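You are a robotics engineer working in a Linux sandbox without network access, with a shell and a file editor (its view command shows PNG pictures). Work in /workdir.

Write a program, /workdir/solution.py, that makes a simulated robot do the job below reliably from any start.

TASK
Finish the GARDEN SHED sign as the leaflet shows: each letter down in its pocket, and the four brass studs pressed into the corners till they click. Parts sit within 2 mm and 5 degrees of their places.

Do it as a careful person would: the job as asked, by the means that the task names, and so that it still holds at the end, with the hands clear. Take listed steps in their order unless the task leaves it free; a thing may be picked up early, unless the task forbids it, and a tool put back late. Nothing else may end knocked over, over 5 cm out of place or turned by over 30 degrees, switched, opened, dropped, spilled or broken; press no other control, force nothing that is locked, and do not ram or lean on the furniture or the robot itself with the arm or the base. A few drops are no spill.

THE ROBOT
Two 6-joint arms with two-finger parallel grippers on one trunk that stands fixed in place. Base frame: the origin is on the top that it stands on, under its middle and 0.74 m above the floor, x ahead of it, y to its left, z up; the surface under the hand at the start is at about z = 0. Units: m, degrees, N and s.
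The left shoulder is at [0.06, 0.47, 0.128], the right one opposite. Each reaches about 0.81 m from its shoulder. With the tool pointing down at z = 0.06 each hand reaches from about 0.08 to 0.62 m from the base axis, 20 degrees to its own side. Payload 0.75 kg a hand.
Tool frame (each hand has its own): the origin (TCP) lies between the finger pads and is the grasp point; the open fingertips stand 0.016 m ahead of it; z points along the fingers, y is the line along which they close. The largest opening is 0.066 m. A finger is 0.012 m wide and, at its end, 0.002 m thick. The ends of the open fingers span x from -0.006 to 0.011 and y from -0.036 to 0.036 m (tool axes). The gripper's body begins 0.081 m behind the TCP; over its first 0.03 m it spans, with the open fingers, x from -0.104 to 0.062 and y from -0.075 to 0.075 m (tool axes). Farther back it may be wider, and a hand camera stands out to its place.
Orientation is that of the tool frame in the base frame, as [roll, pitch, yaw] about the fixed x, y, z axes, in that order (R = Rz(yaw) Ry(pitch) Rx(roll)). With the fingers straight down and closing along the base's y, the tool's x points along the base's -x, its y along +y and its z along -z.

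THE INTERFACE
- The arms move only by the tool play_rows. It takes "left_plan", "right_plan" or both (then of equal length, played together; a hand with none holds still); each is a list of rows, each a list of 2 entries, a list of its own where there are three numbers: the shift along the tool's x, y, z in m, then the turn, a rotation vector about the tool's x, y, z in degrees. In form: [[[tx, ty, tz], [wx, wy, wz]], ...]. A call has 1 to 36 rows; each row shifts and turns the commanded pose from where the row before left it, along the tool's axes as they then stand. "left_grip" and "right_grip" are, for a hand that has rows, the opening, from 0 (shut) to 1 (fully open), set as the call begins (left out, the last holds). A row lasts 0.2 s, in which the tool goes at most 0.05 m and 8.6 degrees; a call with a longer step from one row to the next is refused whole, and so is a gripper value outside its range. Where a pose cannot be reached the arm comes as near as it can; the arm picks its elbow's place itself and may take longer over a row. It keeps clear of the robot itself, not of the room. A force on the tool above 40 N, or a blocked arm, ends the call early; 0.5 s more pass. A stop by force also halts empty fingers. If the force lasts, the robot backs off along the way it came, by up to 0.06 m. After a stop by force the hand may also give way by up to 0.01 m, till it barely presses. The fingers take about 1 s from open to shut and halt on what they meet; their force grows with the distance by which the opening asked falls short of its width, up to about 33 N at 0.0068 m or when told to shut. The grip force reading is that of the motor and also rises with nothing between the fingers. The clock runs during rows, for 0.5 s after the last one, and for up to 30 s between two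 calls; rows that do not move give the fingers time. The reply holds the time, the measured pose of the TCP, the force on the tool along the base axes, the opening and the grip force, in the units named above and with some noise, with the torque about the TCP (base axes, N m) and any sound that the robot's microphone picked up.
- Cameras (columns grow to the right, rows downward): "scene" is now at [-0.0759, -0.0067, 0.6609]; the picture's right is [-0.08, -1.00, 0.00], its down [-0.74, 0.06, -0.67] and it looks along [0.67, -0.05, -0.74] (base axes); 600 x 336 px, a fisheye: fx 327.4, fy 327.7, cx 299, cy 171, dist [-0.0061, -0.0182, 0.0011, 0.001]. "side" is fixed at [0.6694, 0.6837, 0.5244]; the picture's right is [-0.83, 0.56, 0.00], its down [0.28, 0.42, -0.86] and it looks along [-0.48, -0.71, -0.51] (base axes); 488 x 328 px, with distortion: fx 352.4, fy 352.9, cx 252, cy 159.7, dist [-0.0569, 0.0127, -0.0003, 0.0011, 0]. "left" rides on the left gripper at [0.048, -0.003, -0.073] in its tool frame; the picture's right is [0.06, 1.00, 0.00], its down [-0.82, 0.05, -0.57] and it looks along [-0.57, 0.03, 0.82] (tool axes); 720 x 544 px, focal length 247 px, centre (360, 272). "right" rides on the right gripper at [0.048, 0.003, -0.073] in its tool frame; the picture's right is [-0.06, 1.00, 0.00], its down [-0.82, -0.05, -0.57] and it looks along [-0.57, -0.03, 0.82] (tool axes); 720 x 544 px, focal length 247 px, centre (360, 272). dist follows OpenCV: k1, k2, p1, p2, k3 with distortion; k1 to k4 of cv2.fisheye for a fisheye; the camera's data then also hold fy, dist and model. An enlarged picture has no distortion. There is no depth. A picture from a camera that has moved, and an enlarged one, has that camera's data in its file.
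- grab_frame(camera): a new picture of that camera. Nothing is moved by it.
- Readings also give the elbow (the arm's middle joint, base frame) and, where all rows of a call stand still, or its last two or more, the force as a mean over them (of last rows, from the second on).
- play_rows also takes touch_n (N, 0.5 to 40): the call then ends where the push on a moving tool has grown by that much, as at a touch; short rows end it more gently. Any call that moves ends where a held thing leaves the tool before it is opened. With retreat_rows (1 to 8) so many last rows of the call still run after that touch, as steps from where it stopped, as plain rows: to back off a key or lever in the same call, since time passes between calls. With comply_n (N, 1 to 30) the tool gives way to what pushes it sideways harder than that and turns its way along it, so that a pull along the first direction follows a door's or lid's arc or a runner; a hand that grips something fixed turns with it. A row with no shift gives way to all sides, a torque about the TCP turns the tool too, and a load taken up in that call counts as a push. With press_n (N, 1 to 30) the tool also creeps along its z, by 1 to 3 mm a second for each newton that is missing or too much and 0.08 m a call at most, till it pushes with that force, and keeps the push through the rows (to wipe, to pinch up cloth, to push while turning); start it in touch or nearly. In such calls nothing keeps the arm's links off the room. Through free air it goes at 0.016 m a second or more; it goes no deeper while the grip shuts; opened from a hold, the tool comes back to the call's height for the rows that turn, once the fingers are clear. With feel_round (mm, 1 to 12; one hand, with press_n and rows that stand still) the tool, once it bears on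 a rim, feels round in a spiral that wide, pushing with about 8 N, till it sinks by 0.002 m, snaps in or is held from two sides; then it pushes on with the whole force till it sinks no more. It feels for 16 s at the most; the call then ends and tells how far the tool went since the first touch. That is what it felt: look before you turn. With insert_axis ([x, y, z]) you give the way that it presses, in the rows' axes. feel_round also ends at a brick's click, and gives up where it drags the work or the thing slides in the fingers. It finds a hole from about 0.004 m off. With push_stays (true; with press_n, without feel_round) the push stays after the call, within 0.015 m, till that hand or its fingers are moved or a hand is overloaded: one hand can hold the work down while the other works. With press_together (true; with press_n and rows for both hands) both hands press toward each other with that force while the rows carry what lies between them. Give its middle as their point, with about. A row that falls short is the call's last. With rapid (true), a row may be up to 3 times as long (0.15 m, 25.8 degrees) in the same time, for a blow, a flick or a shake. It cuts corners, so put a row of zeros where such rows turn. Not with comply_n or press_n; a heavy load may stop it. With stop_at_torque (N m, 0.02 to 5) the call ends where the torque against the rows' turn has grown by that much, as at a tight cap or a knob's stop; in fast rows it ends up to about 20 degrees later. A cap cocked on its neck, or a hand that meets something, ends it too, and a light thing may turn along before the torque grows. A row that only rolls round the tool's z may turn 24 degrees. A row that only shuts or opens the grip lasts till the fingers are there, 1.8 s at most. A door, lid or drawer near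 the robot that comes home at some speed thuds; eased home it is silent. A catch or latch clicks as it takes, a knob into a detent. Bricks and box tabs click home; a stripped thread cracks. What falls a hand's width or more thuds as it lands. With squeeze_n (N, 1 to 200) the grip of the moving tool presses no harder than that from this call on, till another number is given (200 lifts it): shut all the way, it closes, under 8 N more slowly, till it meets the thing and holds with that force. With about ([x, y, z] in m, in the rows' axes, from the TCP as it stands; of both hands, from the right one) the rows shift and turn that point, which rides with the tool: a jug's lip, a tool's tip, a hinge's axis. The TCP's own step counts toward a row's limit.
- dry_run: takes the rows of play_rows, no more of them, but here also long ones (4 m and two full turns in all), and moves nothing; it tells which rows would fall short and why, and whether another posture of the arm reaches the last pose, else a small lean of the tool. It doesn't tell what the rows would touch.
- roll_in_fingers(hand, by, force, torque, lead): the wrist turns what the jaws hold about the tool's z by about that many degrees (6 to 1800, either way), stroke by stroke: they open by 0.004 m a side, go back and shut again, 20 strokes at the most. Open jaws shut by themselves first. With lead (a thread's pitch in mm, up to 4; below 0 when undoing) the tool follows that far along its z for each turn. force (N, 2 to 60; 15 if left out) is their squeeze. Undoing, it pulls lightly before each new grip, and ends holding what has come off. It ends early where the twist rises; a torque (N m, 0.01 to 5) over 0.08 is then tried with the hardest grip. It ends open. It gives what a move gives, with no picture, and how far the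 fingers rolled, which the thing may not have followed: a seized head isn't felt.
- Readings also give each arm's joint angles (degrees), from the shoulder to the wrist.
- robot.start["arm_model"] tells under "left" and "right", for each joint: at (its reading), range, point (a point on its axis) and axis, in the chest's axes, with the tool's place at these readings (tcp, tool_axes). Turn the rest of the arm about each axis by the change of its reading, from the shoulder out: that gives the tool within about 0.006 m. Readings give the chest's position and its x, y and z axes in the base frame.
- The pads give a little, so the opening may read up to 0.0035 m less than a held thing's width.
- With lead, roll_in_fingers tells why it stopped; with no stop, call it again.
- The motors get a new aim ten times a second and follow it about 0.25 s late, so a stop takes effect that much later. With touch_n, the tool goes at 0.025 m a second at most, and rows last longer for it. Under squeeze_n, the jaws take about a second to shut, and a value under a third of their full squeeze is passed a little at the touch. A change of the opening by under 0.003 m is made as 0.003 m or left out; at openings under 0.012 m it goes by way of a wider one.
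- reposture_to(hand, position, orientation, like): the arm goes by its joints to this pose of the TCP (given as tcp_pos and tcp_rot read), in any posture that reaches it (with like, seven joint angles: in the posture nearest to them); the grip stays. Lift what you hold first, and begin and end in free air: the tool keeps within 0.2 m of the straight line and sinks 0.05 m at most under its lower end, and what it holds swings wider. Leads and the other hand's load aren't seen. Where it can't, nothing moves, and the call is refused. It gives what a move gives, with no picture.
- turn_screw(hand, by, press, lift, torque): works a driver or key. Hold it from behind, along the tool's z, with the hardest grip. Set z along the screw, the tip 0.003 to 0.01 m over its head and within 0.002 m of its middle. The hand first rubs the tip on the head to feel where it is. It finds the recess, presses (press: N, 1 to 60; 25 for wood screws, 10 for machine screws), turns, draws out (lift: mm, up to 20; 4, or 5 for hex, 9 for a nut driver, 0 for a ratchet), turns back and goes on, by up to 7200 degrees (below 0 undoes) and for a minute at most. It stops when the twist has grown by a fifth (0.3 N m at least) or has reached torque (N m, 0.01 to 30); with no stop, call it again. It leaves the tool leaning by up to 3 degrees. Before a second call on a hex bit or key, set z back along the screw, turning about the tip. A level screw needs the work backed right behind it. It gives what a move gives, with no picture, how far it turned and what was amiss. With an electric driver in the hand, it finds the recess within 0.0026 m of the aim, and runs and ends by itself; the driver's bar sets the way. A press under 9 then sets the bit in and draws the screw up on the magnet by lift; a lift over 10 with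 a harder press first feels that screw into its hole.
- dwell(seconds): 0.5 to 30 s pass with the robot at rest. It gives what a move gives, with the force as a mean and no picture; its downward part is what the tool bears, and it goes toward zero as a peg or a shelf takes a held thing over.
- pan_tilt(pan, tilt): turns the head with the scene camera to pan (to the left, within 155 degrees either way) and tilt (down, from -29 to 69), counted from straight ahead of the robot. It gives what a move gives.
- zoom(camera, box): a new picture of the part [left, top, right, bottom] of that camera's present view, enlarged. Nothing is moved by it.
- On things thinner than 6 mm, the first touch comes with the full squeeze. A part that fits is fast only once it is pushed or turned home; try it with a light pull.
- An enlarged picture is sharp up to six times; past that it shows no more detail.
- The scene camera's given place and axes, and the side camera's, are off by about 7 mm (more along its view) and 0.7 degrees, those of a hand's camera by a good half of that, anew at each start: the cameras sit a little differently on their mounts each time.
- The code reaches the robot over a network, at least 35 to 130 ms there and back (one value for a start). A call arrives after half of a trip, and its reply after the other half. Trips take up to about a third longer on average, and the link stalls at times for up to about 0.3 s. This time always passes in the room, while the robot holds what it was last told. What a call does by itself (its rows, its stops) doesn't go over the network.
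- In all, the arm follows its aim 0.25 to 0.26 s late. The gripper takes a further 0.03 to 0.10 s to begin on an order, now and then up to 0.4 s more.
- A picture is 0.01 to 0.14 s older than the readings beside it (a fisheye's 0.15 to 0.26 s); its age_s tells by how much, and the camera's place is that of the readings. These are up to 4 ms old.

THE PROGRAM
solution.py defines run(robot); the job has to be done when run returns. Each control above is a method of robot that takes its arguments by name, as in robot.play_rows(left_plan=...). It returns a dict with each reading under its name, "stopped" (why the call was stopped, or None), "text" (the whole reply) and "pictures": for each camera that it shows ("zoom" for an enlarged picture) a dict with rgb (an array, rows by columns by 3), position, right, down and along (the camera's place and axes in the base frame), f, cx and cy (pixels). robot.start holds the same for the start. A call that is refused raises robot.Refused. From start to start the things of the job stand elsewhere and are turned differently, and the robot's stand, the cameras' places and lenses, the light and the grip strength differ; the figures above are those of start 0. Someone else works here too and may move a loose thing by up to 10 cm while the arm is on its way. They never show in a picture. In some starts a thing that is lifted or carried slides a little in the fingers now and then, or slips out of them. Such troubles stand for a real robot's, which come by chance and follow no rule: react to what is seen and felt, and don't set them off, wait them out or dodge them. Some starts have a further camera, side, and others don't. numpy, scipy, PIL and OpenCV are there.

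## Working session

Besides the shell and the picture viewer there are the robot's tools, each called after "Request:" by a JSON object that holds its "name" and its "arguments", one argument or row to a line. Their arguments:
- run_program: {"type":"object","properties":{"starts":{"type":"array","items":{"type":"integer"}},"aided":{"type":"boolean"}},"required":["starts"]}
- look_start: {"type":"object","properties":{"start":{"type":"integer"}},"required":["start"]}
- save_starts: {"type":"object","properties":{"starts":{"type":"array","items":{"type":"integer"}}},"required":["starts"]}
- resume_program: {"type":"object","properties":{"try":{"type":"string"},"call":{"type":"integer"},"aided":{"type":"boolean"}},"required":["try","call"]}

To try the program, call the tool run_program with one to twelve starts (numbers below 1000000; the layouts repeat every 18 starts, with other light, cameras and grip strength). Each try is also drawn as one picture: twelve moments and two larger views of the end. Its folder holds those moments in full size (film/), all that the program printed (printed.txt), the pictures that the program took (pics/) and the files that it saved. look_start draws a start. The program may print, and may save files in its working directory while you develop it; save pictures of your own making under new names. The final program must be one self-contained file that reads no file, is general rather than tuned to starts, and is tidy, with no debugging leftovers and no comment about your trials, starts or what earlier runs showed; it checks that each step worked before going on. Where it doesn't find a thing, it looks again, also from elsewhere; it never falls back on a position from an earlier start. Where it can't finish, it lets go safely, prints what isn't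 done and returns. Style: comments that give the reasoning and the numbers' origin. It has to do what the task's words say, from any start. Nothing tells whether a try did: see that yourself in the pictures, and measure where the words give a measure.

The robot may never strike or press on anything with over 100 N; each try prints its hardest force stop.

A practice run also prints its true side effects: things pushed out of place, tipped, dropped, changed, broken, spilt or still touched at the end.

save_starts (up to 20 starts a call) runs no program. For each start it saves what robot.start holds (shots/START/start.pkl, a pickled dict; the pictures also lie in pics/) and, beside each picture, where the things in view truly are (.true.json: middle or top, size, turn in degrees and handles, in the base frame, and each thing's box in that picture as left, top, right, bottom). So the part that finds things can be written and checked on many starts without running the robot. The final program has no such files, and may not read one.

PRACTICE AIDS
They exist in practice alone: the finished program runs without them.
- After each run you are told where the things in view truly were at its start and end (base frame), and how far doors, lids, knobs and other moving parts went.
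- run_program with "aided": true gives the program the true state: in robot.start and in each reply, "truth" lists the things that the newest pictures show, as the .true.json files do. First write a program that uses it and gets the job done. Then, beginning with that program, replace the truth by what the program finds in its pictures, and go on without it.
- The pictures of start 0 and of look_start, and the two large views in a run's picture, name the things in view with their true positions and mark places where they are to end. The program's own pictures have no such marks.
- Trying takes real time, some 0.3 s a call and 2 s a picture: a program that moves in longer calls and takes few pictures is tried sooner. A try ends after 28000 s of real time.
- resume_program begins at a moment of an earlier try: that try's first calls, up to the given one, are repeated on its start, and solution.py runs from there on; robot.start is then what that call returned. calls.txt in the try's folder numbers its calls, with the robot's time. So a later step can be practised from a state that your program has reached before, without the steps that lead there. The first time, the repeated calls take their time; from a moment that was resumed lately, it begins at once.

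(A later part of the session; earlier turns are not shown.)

```bash
cd /workdir && cat tools/vv.py; cat tools/dbg.py; cat tools/sum.py; grep -n "STUDY stud" runs/013_start56/trace.txt runs/013_start62/trace.txt; cat runs/013_start56/printed.txt
```

```text
"""vv.py RUN v1 v2 ... : sheet of logged views with what was fitted drawn in"""
from dbg import *
def load(run):
    d=glob.glob(f'/workdir/runs/{run}')[0];return d,{m['n']:m for m in pickle.load(open(d+'/meta.pkl','rb'))}
def view(d,m):
    return View(dict(m,rgb=cv2.imread(f"{d}/dv/{m['n']:03d}.jpg")[...,::-1]),m['pose'],m['grey'])
def render(d,m,size=400,over=True):
    v=view(d,m);im=canvas(v);B=jaws(FINGERS,m['opening'],m['tool']) if 'tool' in m else []
    if over:
        for n,p in m['drawn']: draw(im,v,[(PLAQUE if n=='plaque' else SHAPES[n],np.eye(4))],p,B)
        if m['hand']=='scene' and 'after' in m:
            for n,p,s in m['after']['parts']: draw(im,v,alone(n),p)
    k=size/im.shape[1];return label(cv2.resize(im,None,fx=k,fy=k,interpolation=cv2.INTER_AREA),f"{d[-7:]} v{m['n']} {m['hand']}")
if __name__=='__main__':
    ims=[];size=400;n=3;over=True
    for a in sys.argv[1:]:
        if a.startswith('-s'): size=int(a[2:]);n=max(1,1250//size)
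        elif a=='-raw': over=False
        elif a.isdigit(): ims.append(render(d,M[int(a)],size,over))
        else: d,M=load(a)
    sheet(ims,min(n,len(ims)))
import sys,pickle,glob,time
sys.path.insert(0,'/workdir/tools')
from lib import *
np.set_printoptions(precision=2,suppress=True,linewidth=200)
def L(s): return pickle.load(open(glob.glob(f'/workdir/runs/00[67]_start{s}/log.pkl')[0],'rb'))
def TR(s): return pickle.load(open(glob.glob(f'/workdir/runs/00[67]_start{s}/truth.pkl')[0],'rb'))
def campose(p): return frame(Rotation.from_matrix(np.array([p['right'],p['down'],p['along']]).T).as_matrix(),np.array(p['position'])*1000)
def readpose(r,h): return frame(Rotation.from_euler('xyz',r[h+'_tcp_rot'],degrees=True).as_matrix(),np.array(r[h+'_tcp_pos'])*1000)
def canvas(view,k=1,gamma=0.75):
    im=(255*(view.rgb[:,:,::-1]/255)**gamma).astype(np.uint8)
    return cv2.resize(im,None,fx=k,fy=k,interpolation=cv2.INTER_CUBIC)
def draw(im,view,pieces,pose,blockers=(),k=1,col=None):
    o=Outline(view,pieces,pose,blockers,most=3000)
    if len(o)==0: return im
    _,uv,_=o.drawn(pose);_,t,_=o.measure(pose,1.5)
    for u,w in zip(uv,t):
        u=(u+.5)*k-.5
        cv2.circle(im,(int(u[0]*16),int(u[1]*16)),12,col or (0,int(255*w),int(255*(1-w))),-1,cv2.LINE_AA,4)
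    return im
def sheet(ims,n,path='/workdir/v/a.png'):
    ims=list(ims)
    h=max(i.shape[0] for i in ims);w=max(i.shape[1] for i in ims)
    ims=[cv2.copyMakeBorder(i,0,h-i.shape[0],0,w-i.shape[1],0) for i in ims]
    while len(ims)%n: ims.append(ims[0]*0)
    cv2.imwrite(path,np.vstack([np.hstack(ims[i:i+n]) for i in range(0,len(ims),n)]))
def crop(im,view,P,half,size,k=1):
    u=(view.project(P)+.5)*k;h=int(half*view.scale(P)*k)
    return cv2.resize(cv2.getRectSubPix(im,(2*h,2*h),tuple(map(float,u))),(size,size),interpolation=cv2.INTER_AREA)
def label(im,s):
    cv2.putText(im,s,(2,12),0,.42,(0,0,0),3);cv2.putText(im,s,(2,12),0,.42,(255,255,0),1);return im
def mosaic0(pics,f=1000.):
    lo=np.min([-np.array([p['cx'],p['cy']])/p['f'] for p in pics],0);hi=np.max([(np.array(p['rgb'].shape[1::-1])-[p['cx'],p['cy']])/p['f'] for p in pics],0)
    size=((hi-lo)*f).astype(int);out=np.zeros((size[1],size[0],3),np.uint8);c=-lo*f
    for p in pics:
        k=f/p['f'];o=c-.5-k*(np.array([p['cx'],p['cy']])-.5)
        cv2.warpAffine(p['rgb'],np.array([[k,0,o[0]],[0,k,o[1]]]),tuple(size),out,cv2.INTER_LINEAR,cv2.BORDER_TRANSPARENT)
    return dict(pics[0],rgb=out,f=f,cx=c[0],cy=c[1])
def sview(s):
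    lg=L(s);tr=TR(s)
    m=mosaic0([lg[k]['pic'] for k in (1,2,4,3)]);v=View(m,campose(m))
    t=[t for t in tr if 'plaque' in t['name']][0]
    PL=shift(t['centre'][0]*1000,t['centre'][1]*1000,27)@turn(Z,t['yaw']);P=[(PLAQUE,np.eye(4))]
    f=Fit([v],P,PL,[15,15,15,2,2,2],3,start=slide(v,P,PL,25,grain=2)[0])
    v.pose=PL@inv(f.pose)@v.pose
    v.grey=np.median(v.colours_at(np.array([[x,y,0.] for x in(100,130) for y in range(-300,301,20)])),0)
    return v,tr,PL
def hgrey(lg,h):
    e=[e for e in lg if e['cam']==h and e['tag']=='board'][0];v=View(e['pic'],campose(e['pic']));s=1 if h=='left' else -1
    px=v.rgb[::4,::4].reshape(-1,3);px=px[(px.mean(1)>70)&(px.mean(1)<235)];lo=np.log(px)@CONTRAST
    px=px[(lo[:,1]>-.3)&(lo[:,2]>-.35)];lo=np.log(px)@CONTRAST
    return np.median(px[lo[:,2]<np.percentile(lo[:,2],30)],0)
_G=[]
def scene_of(s):
    import lib
    lg=L(s)
    if not _G: _G.append(Gallery());lib.Gallery=lambda:_G[0]
    sc=Scene(None);v=mosaic([lg[k]['pic'] for k in (2,4,3)],campose(lg[2]['pic']));sc.survey(v);return sc,v
class FakeRobot:
    start=pickle.load(open('/workdir/shots/0/start.pkl','rb'))
def load_scene(s):
    import lib
    lib.Gallery=lambda:None
    d=pickle.load(open(f'/tmp/sc{s}.pkl','rb'));sc=Scene(None);sc.plaque=d['plaque'];sc.boards=[(BOARD,p) for p in d['boards']]
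    sc.bystanders=[(block(h[0],h[1],m[2]-h[2],m[2]+h[2]),p) for h,m,p in d['by']]
    sc.parts=[Part(*p) for p in d['parts'] if p[0]!='stud' and p[1][0,3]<620]
    for t in TR(s):
        if 'stud' in t['name']:
            R=turn(Z,t['yaw'])@turn(Y,t['tilt']);c=carry(inv(d['W']),np.array(t['centre'])*1000)
            c=c+1.25*R[:3,2];c[2]=21 if c[2]>15 else underside('stud',R)
            sc.parts.append(Part('stud',shift(*c)@R,True))
    return sc
def scatter(x,y,c,title,xl=None,yl=None,size=(310,270)):
    x,y,c=map(np.asarray,(x,y,c));W,H=size;im=np.full((H,W,3),255,np.uint8)
    xl=xl or np.percentile(x,[.2,99.8]);yl=yl or np.percentile(y,[.2,99.8])
    cc=cv2.applyColorMap((30+200*(c-c.min())/(np.ptp(c)+1e-9)).astype(np.uint8)[:,None],cv2.COLORMAP_JET)[:,0]
    U=lambda x:30+(x-xl[0])/(xl[1]-xl[0])*(W-35);V=lambda y:H-15-(y-yl[0])/(yl[1]-yl[0])*(H-32)
    for t in np.linspace(*xl,5): cv2.line(im,(int(U(t)),15),(int(U(t)),H-15),(225,)*3);cv2.putText(im,f'{t:.3g}',(int(U(t))-16,H-3),0,.33,(0,0,0))
    for t in np.linspace(*yl,5): cv2.line(im,(30,int(V(t))),(W,int(V(t))),(225,)*3);cv2.putText(im,f'{t:.2f}',(0,int(V(t))),0,.3,(0,0,0))
    for a,b,k in zip(U(x),V(y),cc): cv2.circle(im,(int(a),int(b)),1,tuple(map(int,k)),-1)
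    cv2.putText(im,title,(34,11),0,.4,(0,0,0));return im
import sys,glob,re
import numpy as np
def vec(s): return np.array(s.split(),float)
for pat in sys.argv[1:]:
  for d in sorted(glob.glob(f'/workdir/runs/{pat}*')):
    L=open(d+'/trace.txt').read().split('\n');out=[];cur=None;low=[];F=0;ph=0;notes=[]
    for l in L:
        m=re.match(r'\s*(\d+)\s+(\d+) v(\d+)\s+(.*)',l)
        if not m:
            if l.strip(): notes.append(l[:150])
            continue
        c,t,v,x=m.groups();w=x.split()
        if w[0]=='TAKE': out.append(f"{w[1][0]}{w[2][0] if w[2]!='stud' else 'o'}{re.search(r' t(\d+)',x)[1].replace('0','',1) if re.search(r' t(\d+)',x)[1]=='0' else re.search(r' t(\d+)',x)[1]}")
        if w[0]=='PUT': out[-1]+='v'
        if w[0]=='INSERT': out[-1]+='>';n=0
        if w[0]=='move':
            f=vec(re.search(r'F \[(.*)\]',x)[1]);F=max(F,np.linalg.norm(f))
            if w[1]=='15': out[-1]+='.'
        if w[0]=='IN':
            out[-1]=out[-1][:-1]
            if float(w[2])>1: out[-1]+=f'(proud {w[2]})'
        if w[0]=='pressed': out[-1]+='P' if w[1]=='True' else 'p!'
        if w[0]=='refit' and float(w[2])<.7: low.append(f'v{v}:{w[1]}{w[2]}')
        if w[0]=='STUDY' and x.endswith('->'+' '*0) or x.endswith('-> '): ph+=1
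        if w[0]=='PRINT' and 'finished' not in x: notes.append(f'c{c} v{v} {x[6:130]}')
        if w[0]=='!' and 'snap' not in x: notes.append(f'c{c} v{v} {x[:130]}')
        if w[0]=='END': end=f'{t}s real {w[2]}'
    print(d.split('/')[-1],end if 'END' in ''.join(L[-3:]) else 'running',f'F{F:.0f} phantoms {ph}',' '.join(out),'LOW' if low else '',' '.join(low[:8]))
    for n in notes[:14]: print('     ',n)
runs/013_start56/trace.txt:6:  39     70 v15  STUDY stud [478.0 -300.0 12.0 t0 az0 h0] -> stud[471.9 -298.8 20.0 t0 az148 h-2]
runs/013_start56/trace.txt:7:  43     78 v17  STUDY stud [532.0 -260.0 12.0 t0 az0 h0] -> 
runs/013_start56/trace.txt:10:  53    101 v21  STUDY stud [474.0 194.0 12.0 t0 az0 h0] -> stud[469.8 190.3 20.6 t0 az-1 h1]
runs/013_start56/trace.txt:12:  59    113 v24  STUDY stud [472.0 358.0 12.0 t0 az0 h0] -> stud[477.2 357.4 9.0 t90 az-82 h-80]
runs/013_start56/trace.txt:47: 108    173 v43  STUDY stud [532.0 -260.0 12.0 t0 az0 h0] -> 
runs/013_start56/trace.txt:75: 155    249 v59  STUDY stud [532.0 -260.0 12.0 t0 az0 h0] -> 
runs/013_start56/trace.txt:114: 216    330 v84  STUDY stud [532.0 -260.0 12.0 t0 az0 h0] -> 
runs/013_start56/trace.txt:151: 273    408 v105 STUDY stud [532.0 -260.0 12.0 t0 az0 h0] -> 
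runs/013_start56/trace.txt:177: 310    459 v118 STUDY stud [532.0 -260.0 12.0 t0 az0 h0] -> 
runs/013_start56/trace.txt:199: 342    507 v129 STUDY stud [532.0 -260.0 12.0 t0 az0 h0] -> 
runs/013_start56/trace.txt:240: 404    605 v148 STUDY stud [532.0 -260.0 12.0 t0 az0 h0] -> 
runs/013_start56/trace.txt:269: 446    658 v163 STUDY stud [532.0 -260.0 12.0 t0 az0 h0] -> 
runs/013_start56/trace.txt:309: 505    741 v183 STUDY stud [532.0 -260.0 12.0 t0 az0 h0] -> 
runs/013_start56/trace.txt:341: 553    824 v197 STUDY stud [532.0 -260.0 12.0 t0 az0 h0] -> 
runs/013_start56/trace.txt:374: 597    898 v209 STUDY stud [532.0 -260.0 12.0 t0 az0 h0] -> 
runs/013_start56/trace.txt:403: 635    954 v221 STUDY stud [532.0 -260.0 12.0 t0 az0 h0] -> 
runs/013_start56/trace.txt:416: 658   1010 v226 STUDY stud [130.0 0.0 9.6 t54 az-24 h-24] -> stud[126.8 2.1 9.3 t48 az-25 h-25]
runs/013_start56/trace.txt:444: 698   1076 v238 STUDY stud [532.0 -260.0 12.0 t0 az0 h0] -> 
runs/013_start56/trace.txt:447: 732   1130 v251 STUDY stud [532.0 -260.0 12.0 t0 az0 h0] -> 
runs/013_start56/trace.txt:450: 766   1184 v264 STUDY stud [532.0 -260.0 12.0 t0 az0 h0] -> 
runs/013_start56/trace.txt:453: 800   1238 v277 STUDY stud [532.0 -260.0 12.0 t0 az0 h0] -> 
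runs/013_start56/trace.txt:456: 834   1292 v290 STUDY stud [532.0 -260.0 12.0 t0 az0 h0] -> 
runs/013_start56/trace.txt:459: 868   1346 v303 STUDY stud [532.0 -260.0 12.0 t0 az0 h0] -> 
runs/013_start56/trace.txt:462: 902   1400 v316 STUDY stud [532.0 -260.0 12.0 t0 az0 h0] -> 
runs/013_start62/trace.txt:5:  37     69 v14  STUDY stud [546.0 -202.0 12.0 t0 az0 h0] -> 
runs/013_start62/trace.txt:6:  41     74 v16  STUDY stud [484.0 -196.0 12.0 t0 az0 h0] -> stud[480.3 -193.7 20.2 t0 az-1 h2]
runs/013_start62/trace.txt:9:  51     99 v20  STUDY stud [420.0 256.0 12.0 t0 az0 h0] -> stud[418.8 252.8 8.9 t0 az46 h1]
runs/013_start62/trace.txt:10:  55    110 v22  STUDY stud [330.0 256.0 12.0 t0 az0 h0] -> stud[328.7 253.9 9.0 t0 az-143 h-0]
runs/013_start62/trace.txt:36:  93    164 v36  STUDY stud [546.0 -202.0 12.0 t0 az0 h0] -> 
runs/013_start62/trace.txt:59: 127    213 v49  STUDY stud [546.0 -202.0 12.0 t0 az0 h0] -> 
runs/013_start62/trace.txt:81: 159    263 v60  STUDY stud [546.0 -202.0 12.0 t0 az0 h0] -> 
runs/013_start62/trace.txt:116: 209    322 v79  STUDY stud [546.0 -202.0 12.0 t0 az0 h0] -> 
runs/013_start62/trace.txt:140: 244    372 v92  STUDY stud [546.0 -202.0 12.0 t0 az0 h0] -> 
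runs/013_start62/trace.txt:162: 276    423 v103 STUDY stud [546.0 -202.0 12.0 t0 az0 h0] -> 
runs/013_start62/trace.txt:183: 306    470 v114 STUDY stud [546.0 -202.0 12.0 t0 az0 h0] -> 
runs/013_start62/trace.txt:204: 337    517 v125 STUDY stud [546.0 -202.0 12.0 t0 az0 h0] -> 
runs/013_start62/trace.txt:225: 367    562 v136 STUDY stud [546.0 -202.0 12.0 t0 az0 h0] -> 
runs/013_start62/trace.txt:246: 398    611 v147 STUDY stud [546.0 -202.0 12.0 t0 az0 h0] -> 
runs/013_start62/trace.txt:276: 437    670 v159 STUDY stud [546.0 -202.0 12.0 t0 az0 h0] -> 
runs/013_start62/trace.txt:304: 477    737 v171 STUDY stud [546.0 -202.0 12.0 t0 az0 h0] -> 
runs/013_start62/trace.txt:338: 521    801 v185 STUDY stud [546.0 -202.0 12.0 t0 az0 h0] -> 
runs/013_start62/trace.txt:339: 545    842 v195 STUDY stud [548.0 -202.0 12.0 t0 az0 h0] -> 
runs/013_start62/trace.txt:342: 559    863 v200 STUDY stud [546.0 -202.0 12.0 t0 az0 h0] -> 
runs/013_start62/trace.txt:343: 583    905 v210 STUDY stud [548.0 -202.0 12.0 t0 az0 h0] -> 
runs/013_start62/trace.txt:346: 597    925 v215 STUDY stud [546.0 -202.0 12.0 t0 az0 h0] -> 
runs/013_start62/trace.txt:347: 621    968 v225 STUDY stud [548.0 -200.0 12.0 t0 az0 h0] -> 
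runs/013_start62/trace.txt:350: 635    988 v230 STUDY stud [546.0 -202.0 12.0 t0 az0 h0] -> 
runs/013_start62/trace.txt:351: 659   1030 v240 STUDY stud [548.0 -200.0 12.0 t0 az0 h0] -> 
runs/013_start62/trace.txt:354: 673   1051 v245 STUDY stud [546.0 -202.0 12.0 t0 az0 h0] -> 
runs/013_start62/trace.txt:355: 697   1093 v255 STUDY stud [548.0 -202.0 12.0 t0 az0 h0] -> 
runs/013_start62/trace.txt:358: 711   1114 v260 STUDY stud [546.0 -202.0 12.0 t0 az0 h0] -> 
runs/013_start62/trace.txt:359: 735   1156 v270 STUDY stud [548.0 -202.0 12.0 t0 az0 h0] -> 
runs/013_start62/trace.txt:362: 749   1176 v275 STUDY stud [546.0 -202.0 12.0 t0 az0 h0] -> 
runs/013_start62/trace.txt:363: 773   1218 v285 STUDY stud [548.0 -200.0 12.0 t0 az0 h0] -> 
runs/013_start62/trace.txt:366: 787   1238 v290 STUDY stud [546.0 -202.0 12.0 t0 az0 h0] -> 
runs/013_start62/trace.txt:367: 811   1280 v300 STUDY stud [548.0 -202.0 12.0 t0 az0 h0] -> 
Trying again: the R cannot go in as it is held now
Trying again: no stud can be reached
Trying again: no stud can be reached
Trying again: no stud can be reached
Trying again: no stud can be reached
Trying again: no stud can be reached
Trying again: no stud can be reached
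Trying again: no stud can be reached
Not done: stud (place 12) is not in
```

```bash
cd /workdir && cat tools/x5.py; ls runs | tail -30; ls runs/014*; cat runs/014*/printed.txt | head -120
```

```text
import pickle
def run(robot):
    job = Job(robot); job.prepare(); sc = job.scene; L = []
    for hand, k in ((job.hands[0], 0), (job.hands[1], 1)):
        holes = sorted((carry(sc.plaque @ h, [0, 0, 0]) for h in HOLES), key=lambda p: length(p - hand.shoulder))
        pts = [p + 14 * unit(sc.plaque[:3, 3] - p) for p in holes]
        for p in [p for p in pts if length((p - hand.shoulder)[:2]) < 640][-1:] + pts[:1]:
            tools = shift(*p) @ STANCES[abs(STANCES[:, 2, 0]) < 0.01] @ shift(-TIP_X, 0, -TIP_Z)
            c, tool = easiest(hand, tools, strain(hand, shift(z=10) @ tools, 0, sc.solids()) + (180 - tilt_of(tools)) / 24)
            hand.travel(shift(z=20) @ tool, 0); hand.move(shift(z=4) @ tool, 30); hand.move(shift(z=-3) @ tool, 20, free=False)
            c0 = hand.command.copy(); T = forward(hand.shoulder, hand.joints)
            J = np.array([gap(T, forward(hand.shoulder, hand.joints + 0.01 * e)) * 100 for e in np.eye(6)])
            try:
                for F in (0, 3, 6, 9, 12, 15, 18, 21):
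                    d = -J[:, 2] * 57.3 / 1000 * F / np.array([3, 1.8, 2, .5, .6, .5])
                    hand.send([c0 + d * .8, c0 + d, c0 + d, c0 + d, c0 + d])
                    L.append(dict(h=hand.name, F=F, cmd=hand.command, q=hand.joints, f=hand.force, m=np.array(hand.reply[hand.name + '_torque'])))
            except Trouble as e: print(e)
            hand.send([c0]); hand.move(shift(z=40) @ tool, 50, free=False)
    pickle.dump(L, open('press.pkl', 'wb'))
007_start31
007_start32
007_start33
007_start34
007_start35
008_start36
008_start37
008_start38
009_start36
010_start36
010_start37
010_start38
011_start36
011_start37
011_start38
012_start39
012_start42
013_start54
013_start55
013_start56
013_start58
013_start59
013_start61
013_start62
013_start63
013_start64
013_start65
013_start66
013_start67
014_start77
calls.txt
film
film.png
pics
press.pkl
printed.txt
solution.py
the left arm was stopped: stopped in row 3 (left hand): the force on the tool passed its limit at 40 N (the readings are from after the stop); the commanded pose is now the measured one
the left arm was stopped: stopped in row 3 (left hand): the force on the tool passed its limit at 48 N (the readings are from after the stop); the commanded pose is now the measured one
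the right arm was stopped: stopped in row 3 (right hand): the force on the tool passed its limit at 42 N (the readings are from after the stop); the commanded pose is now the measured one
the right arm was stopped: stopped in row 3 (right hand): the force on the tool passed its limit at 48 N (the readings are from after the stop); the commanded pose is now the measured one
```

```bash
cd /workdir && python tools/vv.py -s410 -raw 013_start56 16 17 43 013_start62 13 14 36
```

```text
(no output)
```

View /workdir/v/a.png

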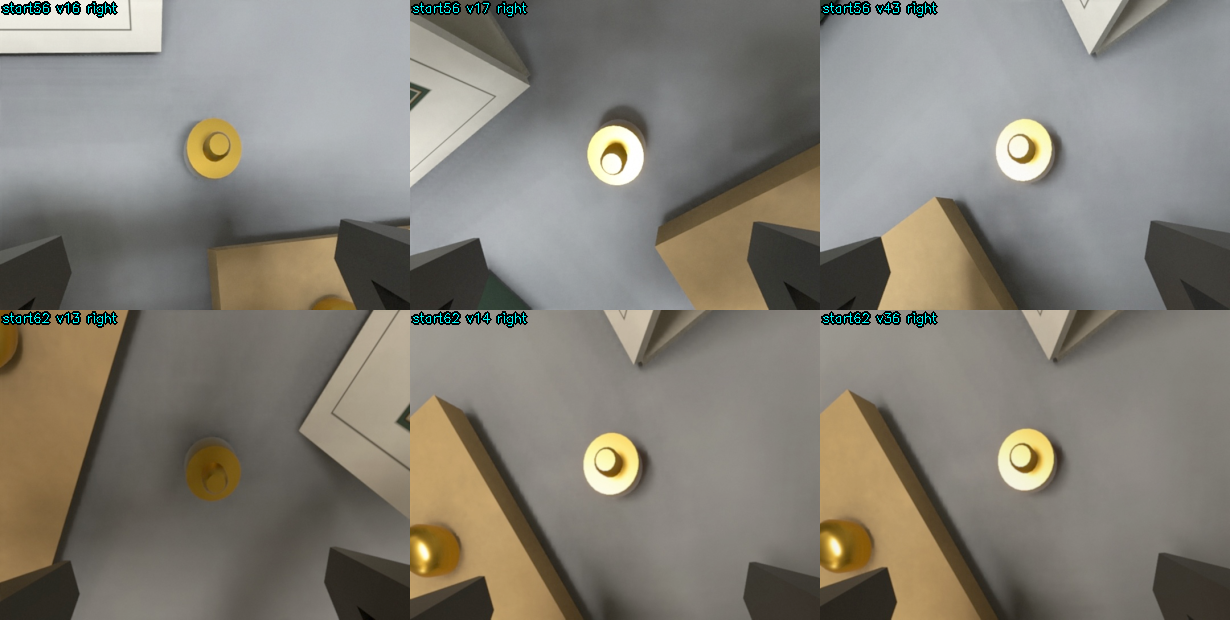

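```bash
cd /workdir && python tools/sum.py 013 | cut -c1-330 | grep -v "no stud can"; grep -A22 "PRESS" runs/013_start58/trace.txt | cut -c1-150 | head -90
```

```text
013_start54 1044s real 1465 F24 phantoms 0 lA>... rG>. lR>.... lN44v rN rN>. rD>.. rE30>. rH34>.. rS>.... lE>.... lD>.... ro>.P lo90v lo48>.P ro180v ro90v lo48>.P lo180v lo90v ro48>.P LOW v70:N0.24
      c192 v70 Trying again: the N is not where it was
013_start55 819s real 1265 F25 phantoms 1 lA>.. rG rG>. lR>. lN>. rD>. rE>. rH>.... rS>.. lE>. lD>. ro>.P lo>.p!P ro>.P lo180v lo90v ro48>.P LOW v37:G0.17
      c95 v37 Trying again: the G is not where it was
013_start56 1445s real 1757 F21 phantoms 22 lA>... rG40>.. lR31>>.. rN39>.... rD>.. rE>. rH89v rH>... rS>... lEv rE>.. lDv rD>. lo>.P ro>.P lo90v ro48>.P LOW v27:A0.64 v46:G0.67 v74:R0.64 v76:R0.58
      c175 v68 Trying again: the R cannot go in as it is held now
      c932 v327 Not done: stud (place 12) is not in
013_start58 929s real 1396 F21 phantoms 1 lA>.. rG91v rG>. lR>. lN>.. lD>.... rE>. rH>. rS34>. lE>. rD89v lD>. ro>.(proud 1.4)P lo>.P lo>.P ro90v ro48>.p!P  
013_start59 894s real 1521 F26 phantoms 0 lA>. rG>.. lR>. lN>.. rD>.... rE>. rH>. rS>. lE>. lD>.. ro48>.P lo48>.p!p!p!P ro>.P lov ro>.P  
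013_start61 910s real 1250 F23 phantoms 1 lAv rA>. rG30>. lR32v rR>.. lN32>. rD>. rE>.. rH90v rH>. rS>. lE>. lD>. lo>.P lo>.P ro>....P ro180v ro90v ro48>.P  
013_start62 1291s real 1529 F20 phantoms 29 lA>.. rG>. lR43>. lN>... lD>. lE29>. rH>. rS40>. rE>. rD>. lo>.P lo>.(proud 1.7)P ro>.P  
      c821 v303 Not done: stud (place 12) is not in
013_start63 981s real 1332 F21 phantoms 1 lA>. rG42v lG>... lR>.. lNv rN>. rD>. rE>...... rH>. rS>. lE>. lD>.... ro>.P lo90v ro48>.P rov lo>.P lo180v lo90v lo48>.P LOW v135:E0.68
013_start64 775s real 1053 F22 phantoms 0 lA lA>. rG>. lR>. lN>... lD>. rE>. rH>. rS>. lE>. rD>.. ro>.P lo90v lo48>.P lo90v ro48>.P ro90v lo48>.P LOW v21:A0.18
      c53 v21 Trying again: the A is not where it was
013_start65 1015s real 1302 F20 phantoms 4 lA33>.. rG34v lG>. lR>. lNv rN>.. rD>. rE>. rH>. rS>. lE>.. lD lD>. ro>.P lo90v ro48>.(proud 1.2)P ro180v ro90v lo48>.P lo180v lo90v lo48>.P LOW v126:E0.68 v135:D0.06
      c379 v135 Trying again: the D is not where it was
013_start66 994s real 1430 F21 phantoms 0 lAv rA>.. rG89v rG>. lRv rR>... lN>.........>... rD rD>. rE>. rH>. rS>. lE>.. lD>. lo>.P ro>.(proud 1.2)P lo90v ro48>.P ro180v ro90v ro48>.P LOW v99:D0.20
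      c258 v86 Trying again: the N does not find its way in
      c298 v99 Trying again: the D is not where it was
013_start67 1095s real 1603 F28 phantoms 0 lA90v lA>. rG>.. lR44>.........>. lNv rN>. rD>. rE>.........>... rH>. rS47>.........>. lE>. lD>...... ro>.P ro>.P lo>.P lo90v lo48>.P  
      c208 v76 Trying again: the R does not find its way in
      c372 v131 Trying again: the E does not find its way in
      c504 v176 Trying again: the S does not find its way in
 461    659 v167 PRESS right stud lean 0 q [ 65.  18. 100.   1.  65.   4.]
 463    660 v168     refit stud 0.95 n53 [ 0.23  0.72 -0.3   0.03 -0.12  0.01]
 465    663 v168       move 25 err [0.7  0.26 1.29] F [-0.1  1.   1.6]
 466    665 v168    ! None heard: snap
 466    665 v168       move 20 err [0.8  0.47 4.45] F [ 0.5 -1.1 11.6]
 467    667 v168   pressed True
 473    672 v169 SURVEY [348.5 -29.3 27.0 t0 az0 h-170] filled 11 new:  gone: [] real 879
 473    672 v169   route stud [547.7 -369.6 8.9 t90 az146 h127] cost 3.06 right 18 lean 22
 473    672 v169   route stud [467.8 258.2 20.2 t0 az-8 h-2] cost 1.34 left 18 lean 0
 473    672 v169   route stud [462.1 337.4 20.5 t0 az128 h0] cost 1.08 left 18 lean 0
 473    672 v169 TAKE left stud [462.1 337.4 20.5 t0 az128 h130] q [-15.  22.  98.  -3.  63.  34.] room [1.52]
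 475    676 v170     refit stud 0.95 n46 [ 0.2  -0.12 -0.49  0.01 -0.09  0.11]
 477    679 v170       move 35 err [ 0.32 -0.39 -0.31] F [2.  0.4 4.2]
 478    680 v170       grip 0 16.5
 480    682 v171     refit stud 0.95 n40 [-0.17  0.27  0.96 -0.17 -0.21 -0.13]
 480    682 v171   taken w 16.5 vs plan [ 0.88  0.04 -1.4  -0.18 -0.16  0.06]
 480    682 v171 INSERT left stud 13 lean 0 q [ -71.   26.   89.   -3.   67. -132.]
 482    689 v172     refit stud 0.96 n40 [-0.09 -0.13  0.25  0.64  0.23 -0.08]
 483    689 v173     plaque [ 0.64  0.89 -0.02  0.22 -0.09  0.05] rel [-1.28  0.73 28.36 -0.64 -0.08 -0.36] F [ 0.6 -1.4  2.5]
 485    692 v173       move 25 err [-0.64 -0.11  0.04] F [ 0.6 -1.   1.4]
 486    694 v173       move 15 err [-0.21  0.19  2.1 ] F [-1.   2.   6.7]
 487    694 v174     refit stud 0.94 n40 [-0.07 -0.11  0.4   0.16 -0.17 -0.23]
 488    694 v175     plaque [ 0.04  0.59  0.35  0.45 -0.06  0.23] rel [ 0.08 -0.17  3.46  0.46  0.15 -0.52] F [-1.   2.   6.7]
--
 493    699 v177 PRESS left stud lean 0 q [ -71.   25.   88.   -3.   69. -132.]
 495    701 v178     refit stud 0.97 n60 [ 0.56  0.09 -0.43  0.04 -0.15  0.03]
 497    704 v178       move 25 err [-0.31  0.32 -0.9 ] F [ 0.4 -0.7  3.2]
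 498    705 v178       move 20 err [ 0.31 -1.41  4.78] F [-0.3  0.   8.9]
 499    707 v178    ! None heard: snap
 499    707 v178       move 20 err [ 0.38 -1.82  6.89] F [ 0.2  1.7 11.7]
 500    709 v178   pressed True
 506    715 v179 SURVEY [348.5 -29.4 27.0 t0 az0 h-170] filled 12 new:  gone: [] real 952
 506    715 v179   route stud [547.7 -369.6 8.9 t90 az146 h127] cost 3.08 right 18 lean 15
 506    715 v179   route stud [467.8 258.2 20.2 t0 az-8 h-2] cost 2.18 left 18 lean 7
 506    715 v179 TAKE left stud [467.8 258.2 20.2 t0 az-8 h8] q [-26.  23.  96.   3.  57. 141.] room [0.52]
 509    726 v180     refit stud 0.97 n49 [-0.1   0.06 -0.02 -0.01  0.03 -0.61]
 511    729 v180       move 35 err [ 1.08 -0.53  0.08] F [ 0.9 -1.3 10.2]
 512    730 v180       grip 0 16.5
 514    732 v181     refit stud 0.93 n41 [ 0.18  0.03  0.55  0.88 -0.07 -0.12]
 514    732 v181   taken w 16.5 vs plan [-1.4  -0.01 -0.59  1.08 -0.18  0.08]
 514    732 v181 INSERT left stud 12 lean 8 q [-42.  45.  56.   1.  75. 146.]
 516    736 v182     refit stud 0.97 n41 [ 0.19 -0.09  0.43  0.87  0.06  0.17]
 517    736 v183     plaque [ 0.51 -0.6   0.93 -0.25 -0.06  0.05] rel [ 0.74 -1.25 26.09 -1.35 -0.19  0.2 ] F [ 2.  -2.6  2.9]
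 519    739 v183       move 25 err [-1.06  0.02 -3.05] F [ 5.8 -5.5  1.1]
 520    740 v183       move 15 err [0.11 0.3  1.08] F [ 3.4 -4.4 -0.4]
 521    740 v184     refit stud 0.96 n42 [-0.19  0.04 -0.3  -0.44  0.22  0.22]
 522    740 v185     plaque [ 0.15 -0.13  0.36  0.03  0.1   0.07] rel [ 0.07 -0.31  2.12  0.54 -0.2   0.09] F [ 3.4 -4.4 -0.4]
--
 527    745 v187 PRESS left stud lean 12 q [-37.  44.  56. -12.  75. 144.]
 529    747 v188     refit stud 0.97 n61 [-0.04 -0.47  1.39 -0.05 -0.07  0.01]
 531    750 v188       move 25 err [-0.31 -0.7   0.24] F [ 0.9 -1.9  2.4]
 532    752 v188       move 20 err [-0.16 -1.38  4.1 ] F [ 2.9 -1.8 12. ]
 533    754 v188    ! None heard: snap
 533    754 v188       move 20 err [ 0.23 -1.28  6.3 ] F [ 3.8 -3.1 14.5]
 534    755 v188   pressed True
 541    765 v189 SURVEY [348.5 -29.4 27.0 t0 az0 h-170] filled 13 new:  gone: [] real 1026
 541    765 v189   route stud [547.7 -369.6 8.9 t90 az146 h127] cost 3.21 right 18 lean 22
 541    765 v189 TAKE right stud [547.7 -369.6 8.9 t90 az146 h-53] q [  20.   31.   89.  -23.   52. -113.] room [5.16]
 543    774 v190     refit stud 0.84 n101 [-0.   -0.41 -0.04  0.15  0.23 -0.18]
 545    778 v190       move 35 err [0.44 0.24 0.04] F [0.9 0.5 2.8]
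 546    779 v190       grip 0 16.5
 548    781 v191     refit stud 0.80 n95 [-0.09  0.33  0.12  0.93  1.15  0.17]
 548    781 v191   taken w 16.5 vs plan [-0.21 -0.22 -0.7   0.09 -1.51 -0.32]
 548    781 v191 PUT right stud [130.0 -75.0 9.6 t54 az-12 h168] lean 12 q [ 84.  22. 102. -13.  61. 102.]
 550    789 v192     refit stud 0.81 n95 [-0.3   0.1   0.47 -0.04  0.08 -0.11]
 552    792 v192       move 25 err [ 0.25 -0.31  0.63] F [-0.4  0.7  4.3]
 553    794 v192       grip 28.0 27.7
 558    800 v194 STUDY stud [130.0 -75.0 9.6 t54 az-12 h168] -> stud[127.5 -74.5 9.3 t48 az-12 h-12]
 558    800 v194   route stud [127.5 -74.5 9.3 t48 az-12 h-12] cost 0.99 right 18 lean 25
 558    800 v194 TAKE right stud [127.5 -74.5 9.3 t48 az-12 h-12] q [  66.   25.  101.   29.   66. -117.] room [5.35]
 560    808 v195     refit stud 0.86 n72 [-1.6   0.7  -1.6  -0.02  0.08 -1.  ]
--
 582    836 v204 PRESS right stud lean 24 q [ 45.  44.  59.  -6.  57. 106.]
 584    839 v205     refit stud 0.94 n58 [ 1.31 -0.99  0.42 -0.07 -0.    0.03]
 586    842 v205       move 25 err [0.5  0.26 0.97] F [1.  0.7 2.3]
 587    843 v205       move 20 err [2.14 1.93 5.73] F [ 3.8  3.3 12.8]
 588    845 v205       move 20 err [2.8  2.19 8.42] F [-2.7 -3.1 12.5]
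 589    847 v205       move 20 err [ 1.94  2.08 11.8 ] F [ 3.8  2.3 12.1]
 590    849 v205       move 20 err [ 3.46  2.88 14.69] F [-1.9 -2.  11.8]
 591    851 v205       move 20 err [ 3.71  3.   17.34] F [ 2.9  2.4 16.3]
 592    853 v205       move 20 err [ 3.58  2.95 20.64] F [-4.  -6.2 12.7]
 593    856 v205       move 20 err [ 4.98  5.54 22.22] F [ 1.4  0.2 11.5]
 594    859 v205       move 20 err [ 5.12  5.43 25.27] F [ 0.6 -1.2 13.3]
 595    861 v205       move 20 err [ 6.8   6.55 25.54] F [ 5.4  5.4 14.2]
 596    864 v205       move 20 err [ 6.7   6.54 28.64] F [ 8.7  7.2 16.6]
 597    867 v205       move 20 err [ 7.05  6.66 31.39] F [ 1.6  0.4 14.9]
 598    870 v205       move 20 err [ 7.23  6.85 34.22] F [ 7.3  5.9 18.1]
 599    873 v205       move 20 err [ 7.33  6.95 37.22] F [ 4.8  1.6 17.8]
 600    876 v205   pressed False
 606    881 v206 SURVEY [348.5 -29.3 27.0 t0 az0 h-170] filled 14 new:  gone: [] real 1263
```

```bash
cd /workdir && cat tools/c8.py; python tools/c8.py | cut -c1-220
```

```text
from dbg import *
L=pickle.load(open(glob.glob('/workdir/runs/*start77/press.pkl')[-1],'rb'))
for e in L:
    T=forward((0,0,0),e['q']);J=np.array([gap(T,forward((0,0,0),e['q']+.01*x))*100 for x in np.eye(6)])
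    tau=J[:,:3]@e['f']*57.3/1000+J[:,3:]@e['m']
    if e['F']==0: T0=T;print(e['h'],e['q'].round(),'r',length(T[:2,3]).round(),'lean',(180-tilt_of(T)).round())
    print(e['F'],'f',e['f'],'moved',gap(T0,T)[:3].round(1),'lead',(e['cmd']-e['q'])[[0,1,2,3,4]],'tau',-tau[[0,1,2,3,4]])
left [-47.  46.  55.  -5.  66. -74.] r 598.0 lean 14.0
0 f [ 1.8 -3.   9.8] moved [0. 0. 0.] lead [-0.26 -0.51  0.68  0.26 -0.53] tau [0.38 5.94 4.   0.39 0.91]
3 f [-0.1 -0.1 13. ] moved [-0.1 -0.  -0.1] lead [-0.25  0.76  0.61  0.37  0.32] tau [0.04 8.02 4.7  0.31 0.87]
6 f [ 2.1 -1.4 18.1] moved [-0.1 -0.1 -0.2] lead [-0.18  1.78  1.07  0.24  0.65] tau [-0.51 11.25  7.04  0.35  1.57]
9 f [ 13.  -13.5  27.6] moved [-0.1 -0.1 -0.3] lead [-0.19  2.94  1.22  0.37  1.27] tau [-0.59 18.03 14.17  0.55  4.95]
12 f [ 11.6 -11.9  30. ] moved [-0.2 -0.2 -0.5] lead [-0.16  3.93  1.71  0.43  1.55] tau [-0.59 19.51 14.68  0.6   4.87]
left [ -75.   43.   59.   -2.   76. -103.] r 548.0 lean 3.0
0 f [ 1.5 -1.8 15.1] moved [0. 0. 0.] lead [-0.16 -0.22  0.51 -0.04 -0.62] tau [-0.57  8.1   4.74 -0.1   0.18]
3 f [ 0.5  0.8 16.7] moved [-0.1  0.1  0. ] lead [-0.16  0.99  0.41  0.03 -0.01] tau [-0.37  9.03  4.8  -0.12 -0.05]
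6 f [ 0.5 -5.2 27.3] moved [-0.2  0.2 -0.1] lead [-0.17  2.1   0.45  0.12  0.44] tau [ 0.42 15.12  9.35  0.35  1.02]
9 f [ 0.3 -4.5 33.2] moved [-0.3  0.1 -0.1] lead [-0.17  2.92  1.08  0.18  0.29] tau [ 0.42 18.42 11.05  0.38  1.04]
12 f [-0.3 -3.4 37.7] moved [-0.4  0.2 -0.2] lead [-0.15  3.94  1.32  0.2   0.53] tau [ 0.58 20.92 12.23  0.43  0.98]
right [ 54.  44.  60. -10.  54. -62.] r 617.0 lean 23.0
0 f [-0.9 -1.   4.4] moved [0. 0. 0.] lead [-0.24  0.17  0.25  1.03 -0.77] tau [-0.01  2.4   1.05  0.08 -0.14]
3 f [-4.1 -4.2 13.7] moved [ 0.5  0.5 -0.2] lead [-0.18  1.15  0.82  1.01 -0.19] tau [-0.4   8.02  3.56  0.24 -0.  ]
6 f [ 5.1  7.3 24. ] moved [ 0.5  0.5 -0.3] lead [-0.18  2.31  1.03  1.22  0.57] tau [-0.33 15.5  10.99  0.73  3.31]
9 f [ 4.3  8.8 32.6] moved [ 0.5  0.5 -0.5] lead [-0.22  3.36  1.48  1.56  1.05] tau [-1.29 20.88 14.32  0.77  4.1 ]
12 f [ 7.  11.7 36.7] moved [ 0.4  0.5 -0.3] lead [-0.23  4.42  2.02  1.72  1.39] tau [-1.1  23.82 16.92  1.02  5.19]
15 f [ 7.  11.4 37.6] moved [ 0.4  0.5 -0.4] lead [-0.23  5.44  2.55  1.88  1.76] tau [-1.06 24.6  17.43  1.18  5.46]
right [ 60.   7. 118.   3.  54. -31.] r 342.0 lean 2.0
0 f [-0.6 -2.2 13.8] moved [0. 0. 0.] lead [ 0.02  0.71 -0.13  0.64 -0.53] tau [ 0.14  4.29  2.31  0.01 -0.67]
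3 f [-1.4 -2.2 18.9] moved [ 0.  -0.  -0.1] lead [-0.04  1.3   0.19  0.71 -0.44] tau [-0.06  6.09  3.51 -0.15 -0.65]
6 f [-1.8 -3.4 27.7] moved [ 0.  -0.  -0.1] lead [-0.04  1.87  0.56  0.67 -0.44] tau [-0.    8.9   5.1  -0.12 -0.99]
9 f [-0.3  1.2 34.4] moved [-0.  -0.  -0.2] lead [-0.04  2.43  0.92  0.64 -0.42] tau [-0.38 11.69  8.62 -0.29  0.07]
12 f [ 0.5  0.5 36.4] moved [-0.  -0.  -0.2] lead [-0.04  3.    1.29  0.6  -0.41] tau [ 0.01 12.48  9.16 -0.14  0.16]
```

```bash
cd /workdir && awk '/INSERT/{c++} c==3' runs/013_start67/trace.txt | grep -v refit | cut -c1-140 | head -44; awk '/INSERT/{c++} c==7' runs/013_start67/trace.txt | grep -v refit | cut -c1-140 | head -40
```

```text
 147    258 v54  INSERT left R 2 lean 23 q [ -48.   43.   62.  -20.   59. -132.]
 151    268 v56      plaque [-0.31 -0.43 -0.03  0.31  0.18 -0.09] rel [-1.31 -1.68 23.44 -0.48  0.14 -0.07] F [ 2.2 -2.5  1.4]
 154    269 v58      plaque [-0.06  0.19 -0.51 -0.06  0.05  0.01] rel [-1.18  0.71 27.75  0.67  3.2   0.07] F [-6.8  7.6 -1.2]
 156    272 v58        move 25 err [-0.34  0.66 -2.56] F [ 3.6 -3.8 -0.6]
 157    274 v58        move 15 err [-0.29  0.32  2.77] F [-0.3  3.6  8.8]
 159    274 v60      plaque [-0.34 -0.37  0.22  0.03 -0.04 -0.06] rel [-0.69 -0.15  4.86 -0.68 -0.85 -0.11] F [-0.3  3.6  8.8]
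 162    278 v60        move 25 err [ 0.44 -1.64  1.6 ] F [ 0.8 -0.7  2.1]
 163    281 v60        move 15 err [ 0.38 -1.65  5.37] F [ 2.  -0.4 12.3]
 165    281 v62      plaque [ 0.11  0.18  0.07  0.01  0.01 -0.06] rel [ 2.07  0.68  7.95  0.37 -0.95 -0.3 ] F [ 2.  -0.4 12.3]
 168    285 v62        move 25 err [-0.38 -0.56  0.79] F [ 3.7 -3.8 -1.5]
 169    287 v62        move 15 err [-0.11 -1.11  5.43] F [-0.3  2.6  4.7]
 171    287 v64      plaque [-0.09 -0.02  0.12 -0.02  0.01  0.05] rel [-0.19 -0.62  7.45  0.79  0.88 -0.31] F [-0.3  2.6  4.7]
 174    291 v64        move 25 err [ 0.38 -0.19  1.7 ] F [ 1.  -1.5  2. ]
 175    293 v64        move 15 err [1.09 0.36 5.67] F [-1.5  3.4  5.8]
 177    293 v66      plaque [-0.    0.13 -0.37  0.02 -0.02  0.08] rel [-0.65  1.58  7.96  0.16 -1.29 -0.1 ] F [-1.5  3.4  5.8]
 180    297 v66        move 25 err [-0.13 -0.9   4.58] F [ 6.5 -6.   0.9]
 181    299 v66        move 15 err [ 1.32 -0.91  5.03] F [ 1.   2.7 13.2]
 183    299 v68      plaque [-0.07 -0.13  0.19 -0.05  0.04 -0.07] rel [-0.43  0.22  7.42  0.64  0.17 -0.02] F [ 1.   2.7 13.2]
 186    304 v68        move 25 err [-0.11  0.22 -0.72] F [-2.6  2.9  1.6]
 187    306 v68        move 15 err [ 1.28 -0.43  5.79] F [-0.1  0.2  4.9]
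 189    306 v70      plaque [ 0.12 -0.03  0.09  0.04  0.02 -0.03] rel [ 0.84 -0.57  7.52  0.15 -1.87 -0.06] F [-0.1  0.2  4.9]
 192    310 v70        move 25 err [ 0.66 -0.4  -0.36] F [-0.4  0.5  1.6]
 193    312 v70        move 15 err [ 0.44 -0.92  4.31] F [ 1.1  1.7 14. ]
 195    312 v72      plaque [ 0.07 -0.06 -0.23 -0.02 -0.04  0.06] rel [-0.51  0.28  6.8   0.15  1.6   0.04] F [ 1.1  1.7 14. ]
 198    316 v72        move 25 err [ 0.43 -0.49 -1.36] F [ 7.  -8.2 -0.1]
 199    318 v72        move 15 err [ 1.19 -0.44  5.38] F [-2.8  2.8  4.8]
 201    318 v74      plaque [-0.28  0.24  0.1   0.04  0.04 -0.04] rel [-0.44 -0.31  7.49  0.21 -0.77  0.32] F [-2.8  2.8  4.8]
 204    323 v74        move 25 err [ 0.52 -0.67  0.33] F [-0.8  0.9  1.6]
 205    325 v74        move 15 err [ 0.29 -0.69  5.59] F [ 2.5  0.8 13.7]
 207    325 v76      plaque [ 0.11  0.02  0.12 -0.04 -0.03  0.04] rel [ 1.72 -0.58  7.51  0.03 -1.58 -0.09] F [ 2.5  0.8 13.7]
 208    327 v76  PRINT Trying again: the R does not find its way in
 215    335 v77  SURVEY [384.0 -55.8 27.0 t0 az0 h-90] filled 2 new:  gone: [] real 424
 312    481 v109 INSERT right E 4 lean 0 q [ 44.  33.  77.   1.  71. 135.]
 315    484 v111     plaque [ 0.26  0.23  0.36 -0.07  0.19 -0.04] rel [ 1.79 -2.14 24.8  -0.17 -0.22 -0.35] F [-1.9 -2.   0.3]
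 318    486 v113     plaque [-0.24 -0.01 -0.25 -0.03 -0.08  0.04] rel [-1.23 -0.33 27.31 -0.1  -0.06  0.1 ] F [-5.6 -5.6 -1.7]
 320    490 v113       move 25 err [-0.06 -0.31  0.01] F [-0.1  1.5  2.1]
 321    491 v113       move 15 err [ 0.95 -0.5   4.12] F [-2.7 -0.8  9.8]
 323    491 v115     plaque [ 0.37 -0.19  0.06  0.04  0.04 -0.04] rel [ 0.33  0.54  6.08 -0.2  -0.44  0.02] F [-2.7 -0.8  9.8]
 326    496 v115       move 25 err [-0.29  0.25 -3.4 ] F [ 6.3  5.7 -0.9]
 327    497 v115       move 15 err [-0.28  0.16  3.23] F [4.2 3.1 6. ]
 329    497 v117     plaque [-0.25  0.29 -0.26 -0.07  0.06  0.09] rel [-0.25 -0.38  5.45 -0.01  0.07 -0.19] F [4.2 3.1 6. ]
 332    502 v117       move 25 err [-0.22  0.45  1.84] F [ 6.1  5.4 -1.3]
 333    504 v117       move 15 err [0.5  0.48 3.66] F [ 2.2 -0.3  8.8]
 335    504 v119     plaque [ 0.09  0.16  0.07  0.02  0.01 -0.03] rel [-0.57  0.11  5.64  0.23  0.27  0.05] F [ 2.2 -0.3  8.8]
 338    508 v119       move 25 err [ 0.64 -0.31  3.63] F [0.9 1.  2.4]
 339    510 v119       move 15 err [ 0.96 -0.09  4.73] F [-0.4 -0.2  6.9]
 341    510 v121     plaque [ 0.01 -0.33  0.17  0.05 -0.12 -0.03] rel [0.26 1.21 6.61 0.35 0.28 0.11] F [-0.4 -0.2  6.9]
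 344    515 v121       move 25 err [-0.31 -0.48  2.37] F [1.5 1.  1.8]
 345    517 v121       move 15 err [0.59 0.44 3.78] F [ 0.2 -0.3  8.8]
 347    517 v123     plaque [-0.03  0.28  0.06 -0.04  0.05 -0.02] rel [-0.61 -0.36  5.7   0.4   0.16  0.2 ] F [ 0.2 -0.3  8.8]
 350    521 v123       move 25 err [ 0.72 -0.78  1.05] F [ 5.9  7.  -0.8]
 351    523 v123       move 15 err [ 0.63 -0.35  4.37] F [-0.8 -0.8  5.7]
 353    523 v125     plaque [ 0.09  0.13 -0.02  0.04 -0.05 -0.02] rel [ 1.49 -0.69  6.45  0.27  0.11 -0.04] F [-0.8 -0.8  5.7]
 356    527 v125       move 25 err [ 0.21  0.27 -0.07] F [-0.7 -1.3  1.5]
 357    529 v125       move 15 err [-0.18  0.09  3.53] F [ 0.8 -1.4 11.6]
 359    529 v127     plaque [-0.04 -0.22  0.1  -0.04  0.02  0.07] rel [-0.71  0.2   5.57  0.08  1.33 -0.07] F [ 0.8 -1.4 11.6]
 362    534 v127       move 25 err [0.99 2.87 1.95] F [-4.5 -2.8  1. ]
 363    536 v127       move 15 err [1.7  1.59 4.27] F [-0.5  0.6 11.6]
 365    536 v129     plaque [-0.11  0.18  0.09  0.01  0.04  0.01] rel [-1.9   0.59  6.3   0.4   0.47 -0.12] F [-0.5  0.6 11.6]
 368    540 v129       move 25 err [1.13 0.4  0.33] F [5.9 6.  0.1]
 369    542 v129       move 15 err [ 0.55 -0.38  4.34] F [-1.9 -2.2  6.2]
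 371    542 v131     plaque [ 0.01 -0.39 -0.23  0.03 -0.03 -0.07] rel [ 2.56 -0.15  6.68  0.23 -0.21 -0.06] F [-1.9 -2.2  6.2]
 372    544 v131 PRINT Trying again: the E does not find its way in
 379    552 v132 SURVEY [384.1 -55.8 27.0 t0 az0 h-90] filled 5 new:  gone: [] real 727
```

```bash
cd /workdir && grep -l "feel_round\|press_n" tools/*.py runs/*/solution.py 2>/dev/null | head; ls tools; ls runs | cut -c1-3 | uniq -c | tr '\n' ' '; ls; cat notes* 2>/dev/null | head -50
```

```text
tools/x3.py
runs/010_start36/solution.py
runs/010_start37/solution.py
runs/010_start38/solution.py
a1.py
a2.py
a3.py
a4.py
a5.py
build.sh
c1.py
c2.py
c3.py
c4.py
c5.py
c6.py
c7.py
c8.py
dbg.py
dev.py
lib.py
m1.py
shapefit.py
show.py
sum.py
t.py
t2.py
t3.py
t4.py
truth.py
vv.py
x1.py
x2.py
x3.py
x4.py
x5.py
xh.py
xlib.py
      1 002       1 003       1 004       1 005       9 006       9 007       3 008       1 009       3 010       3 011       2 012      12 013       1 014 pics
runs
shots
solution.py
src
start0
tools
v
```

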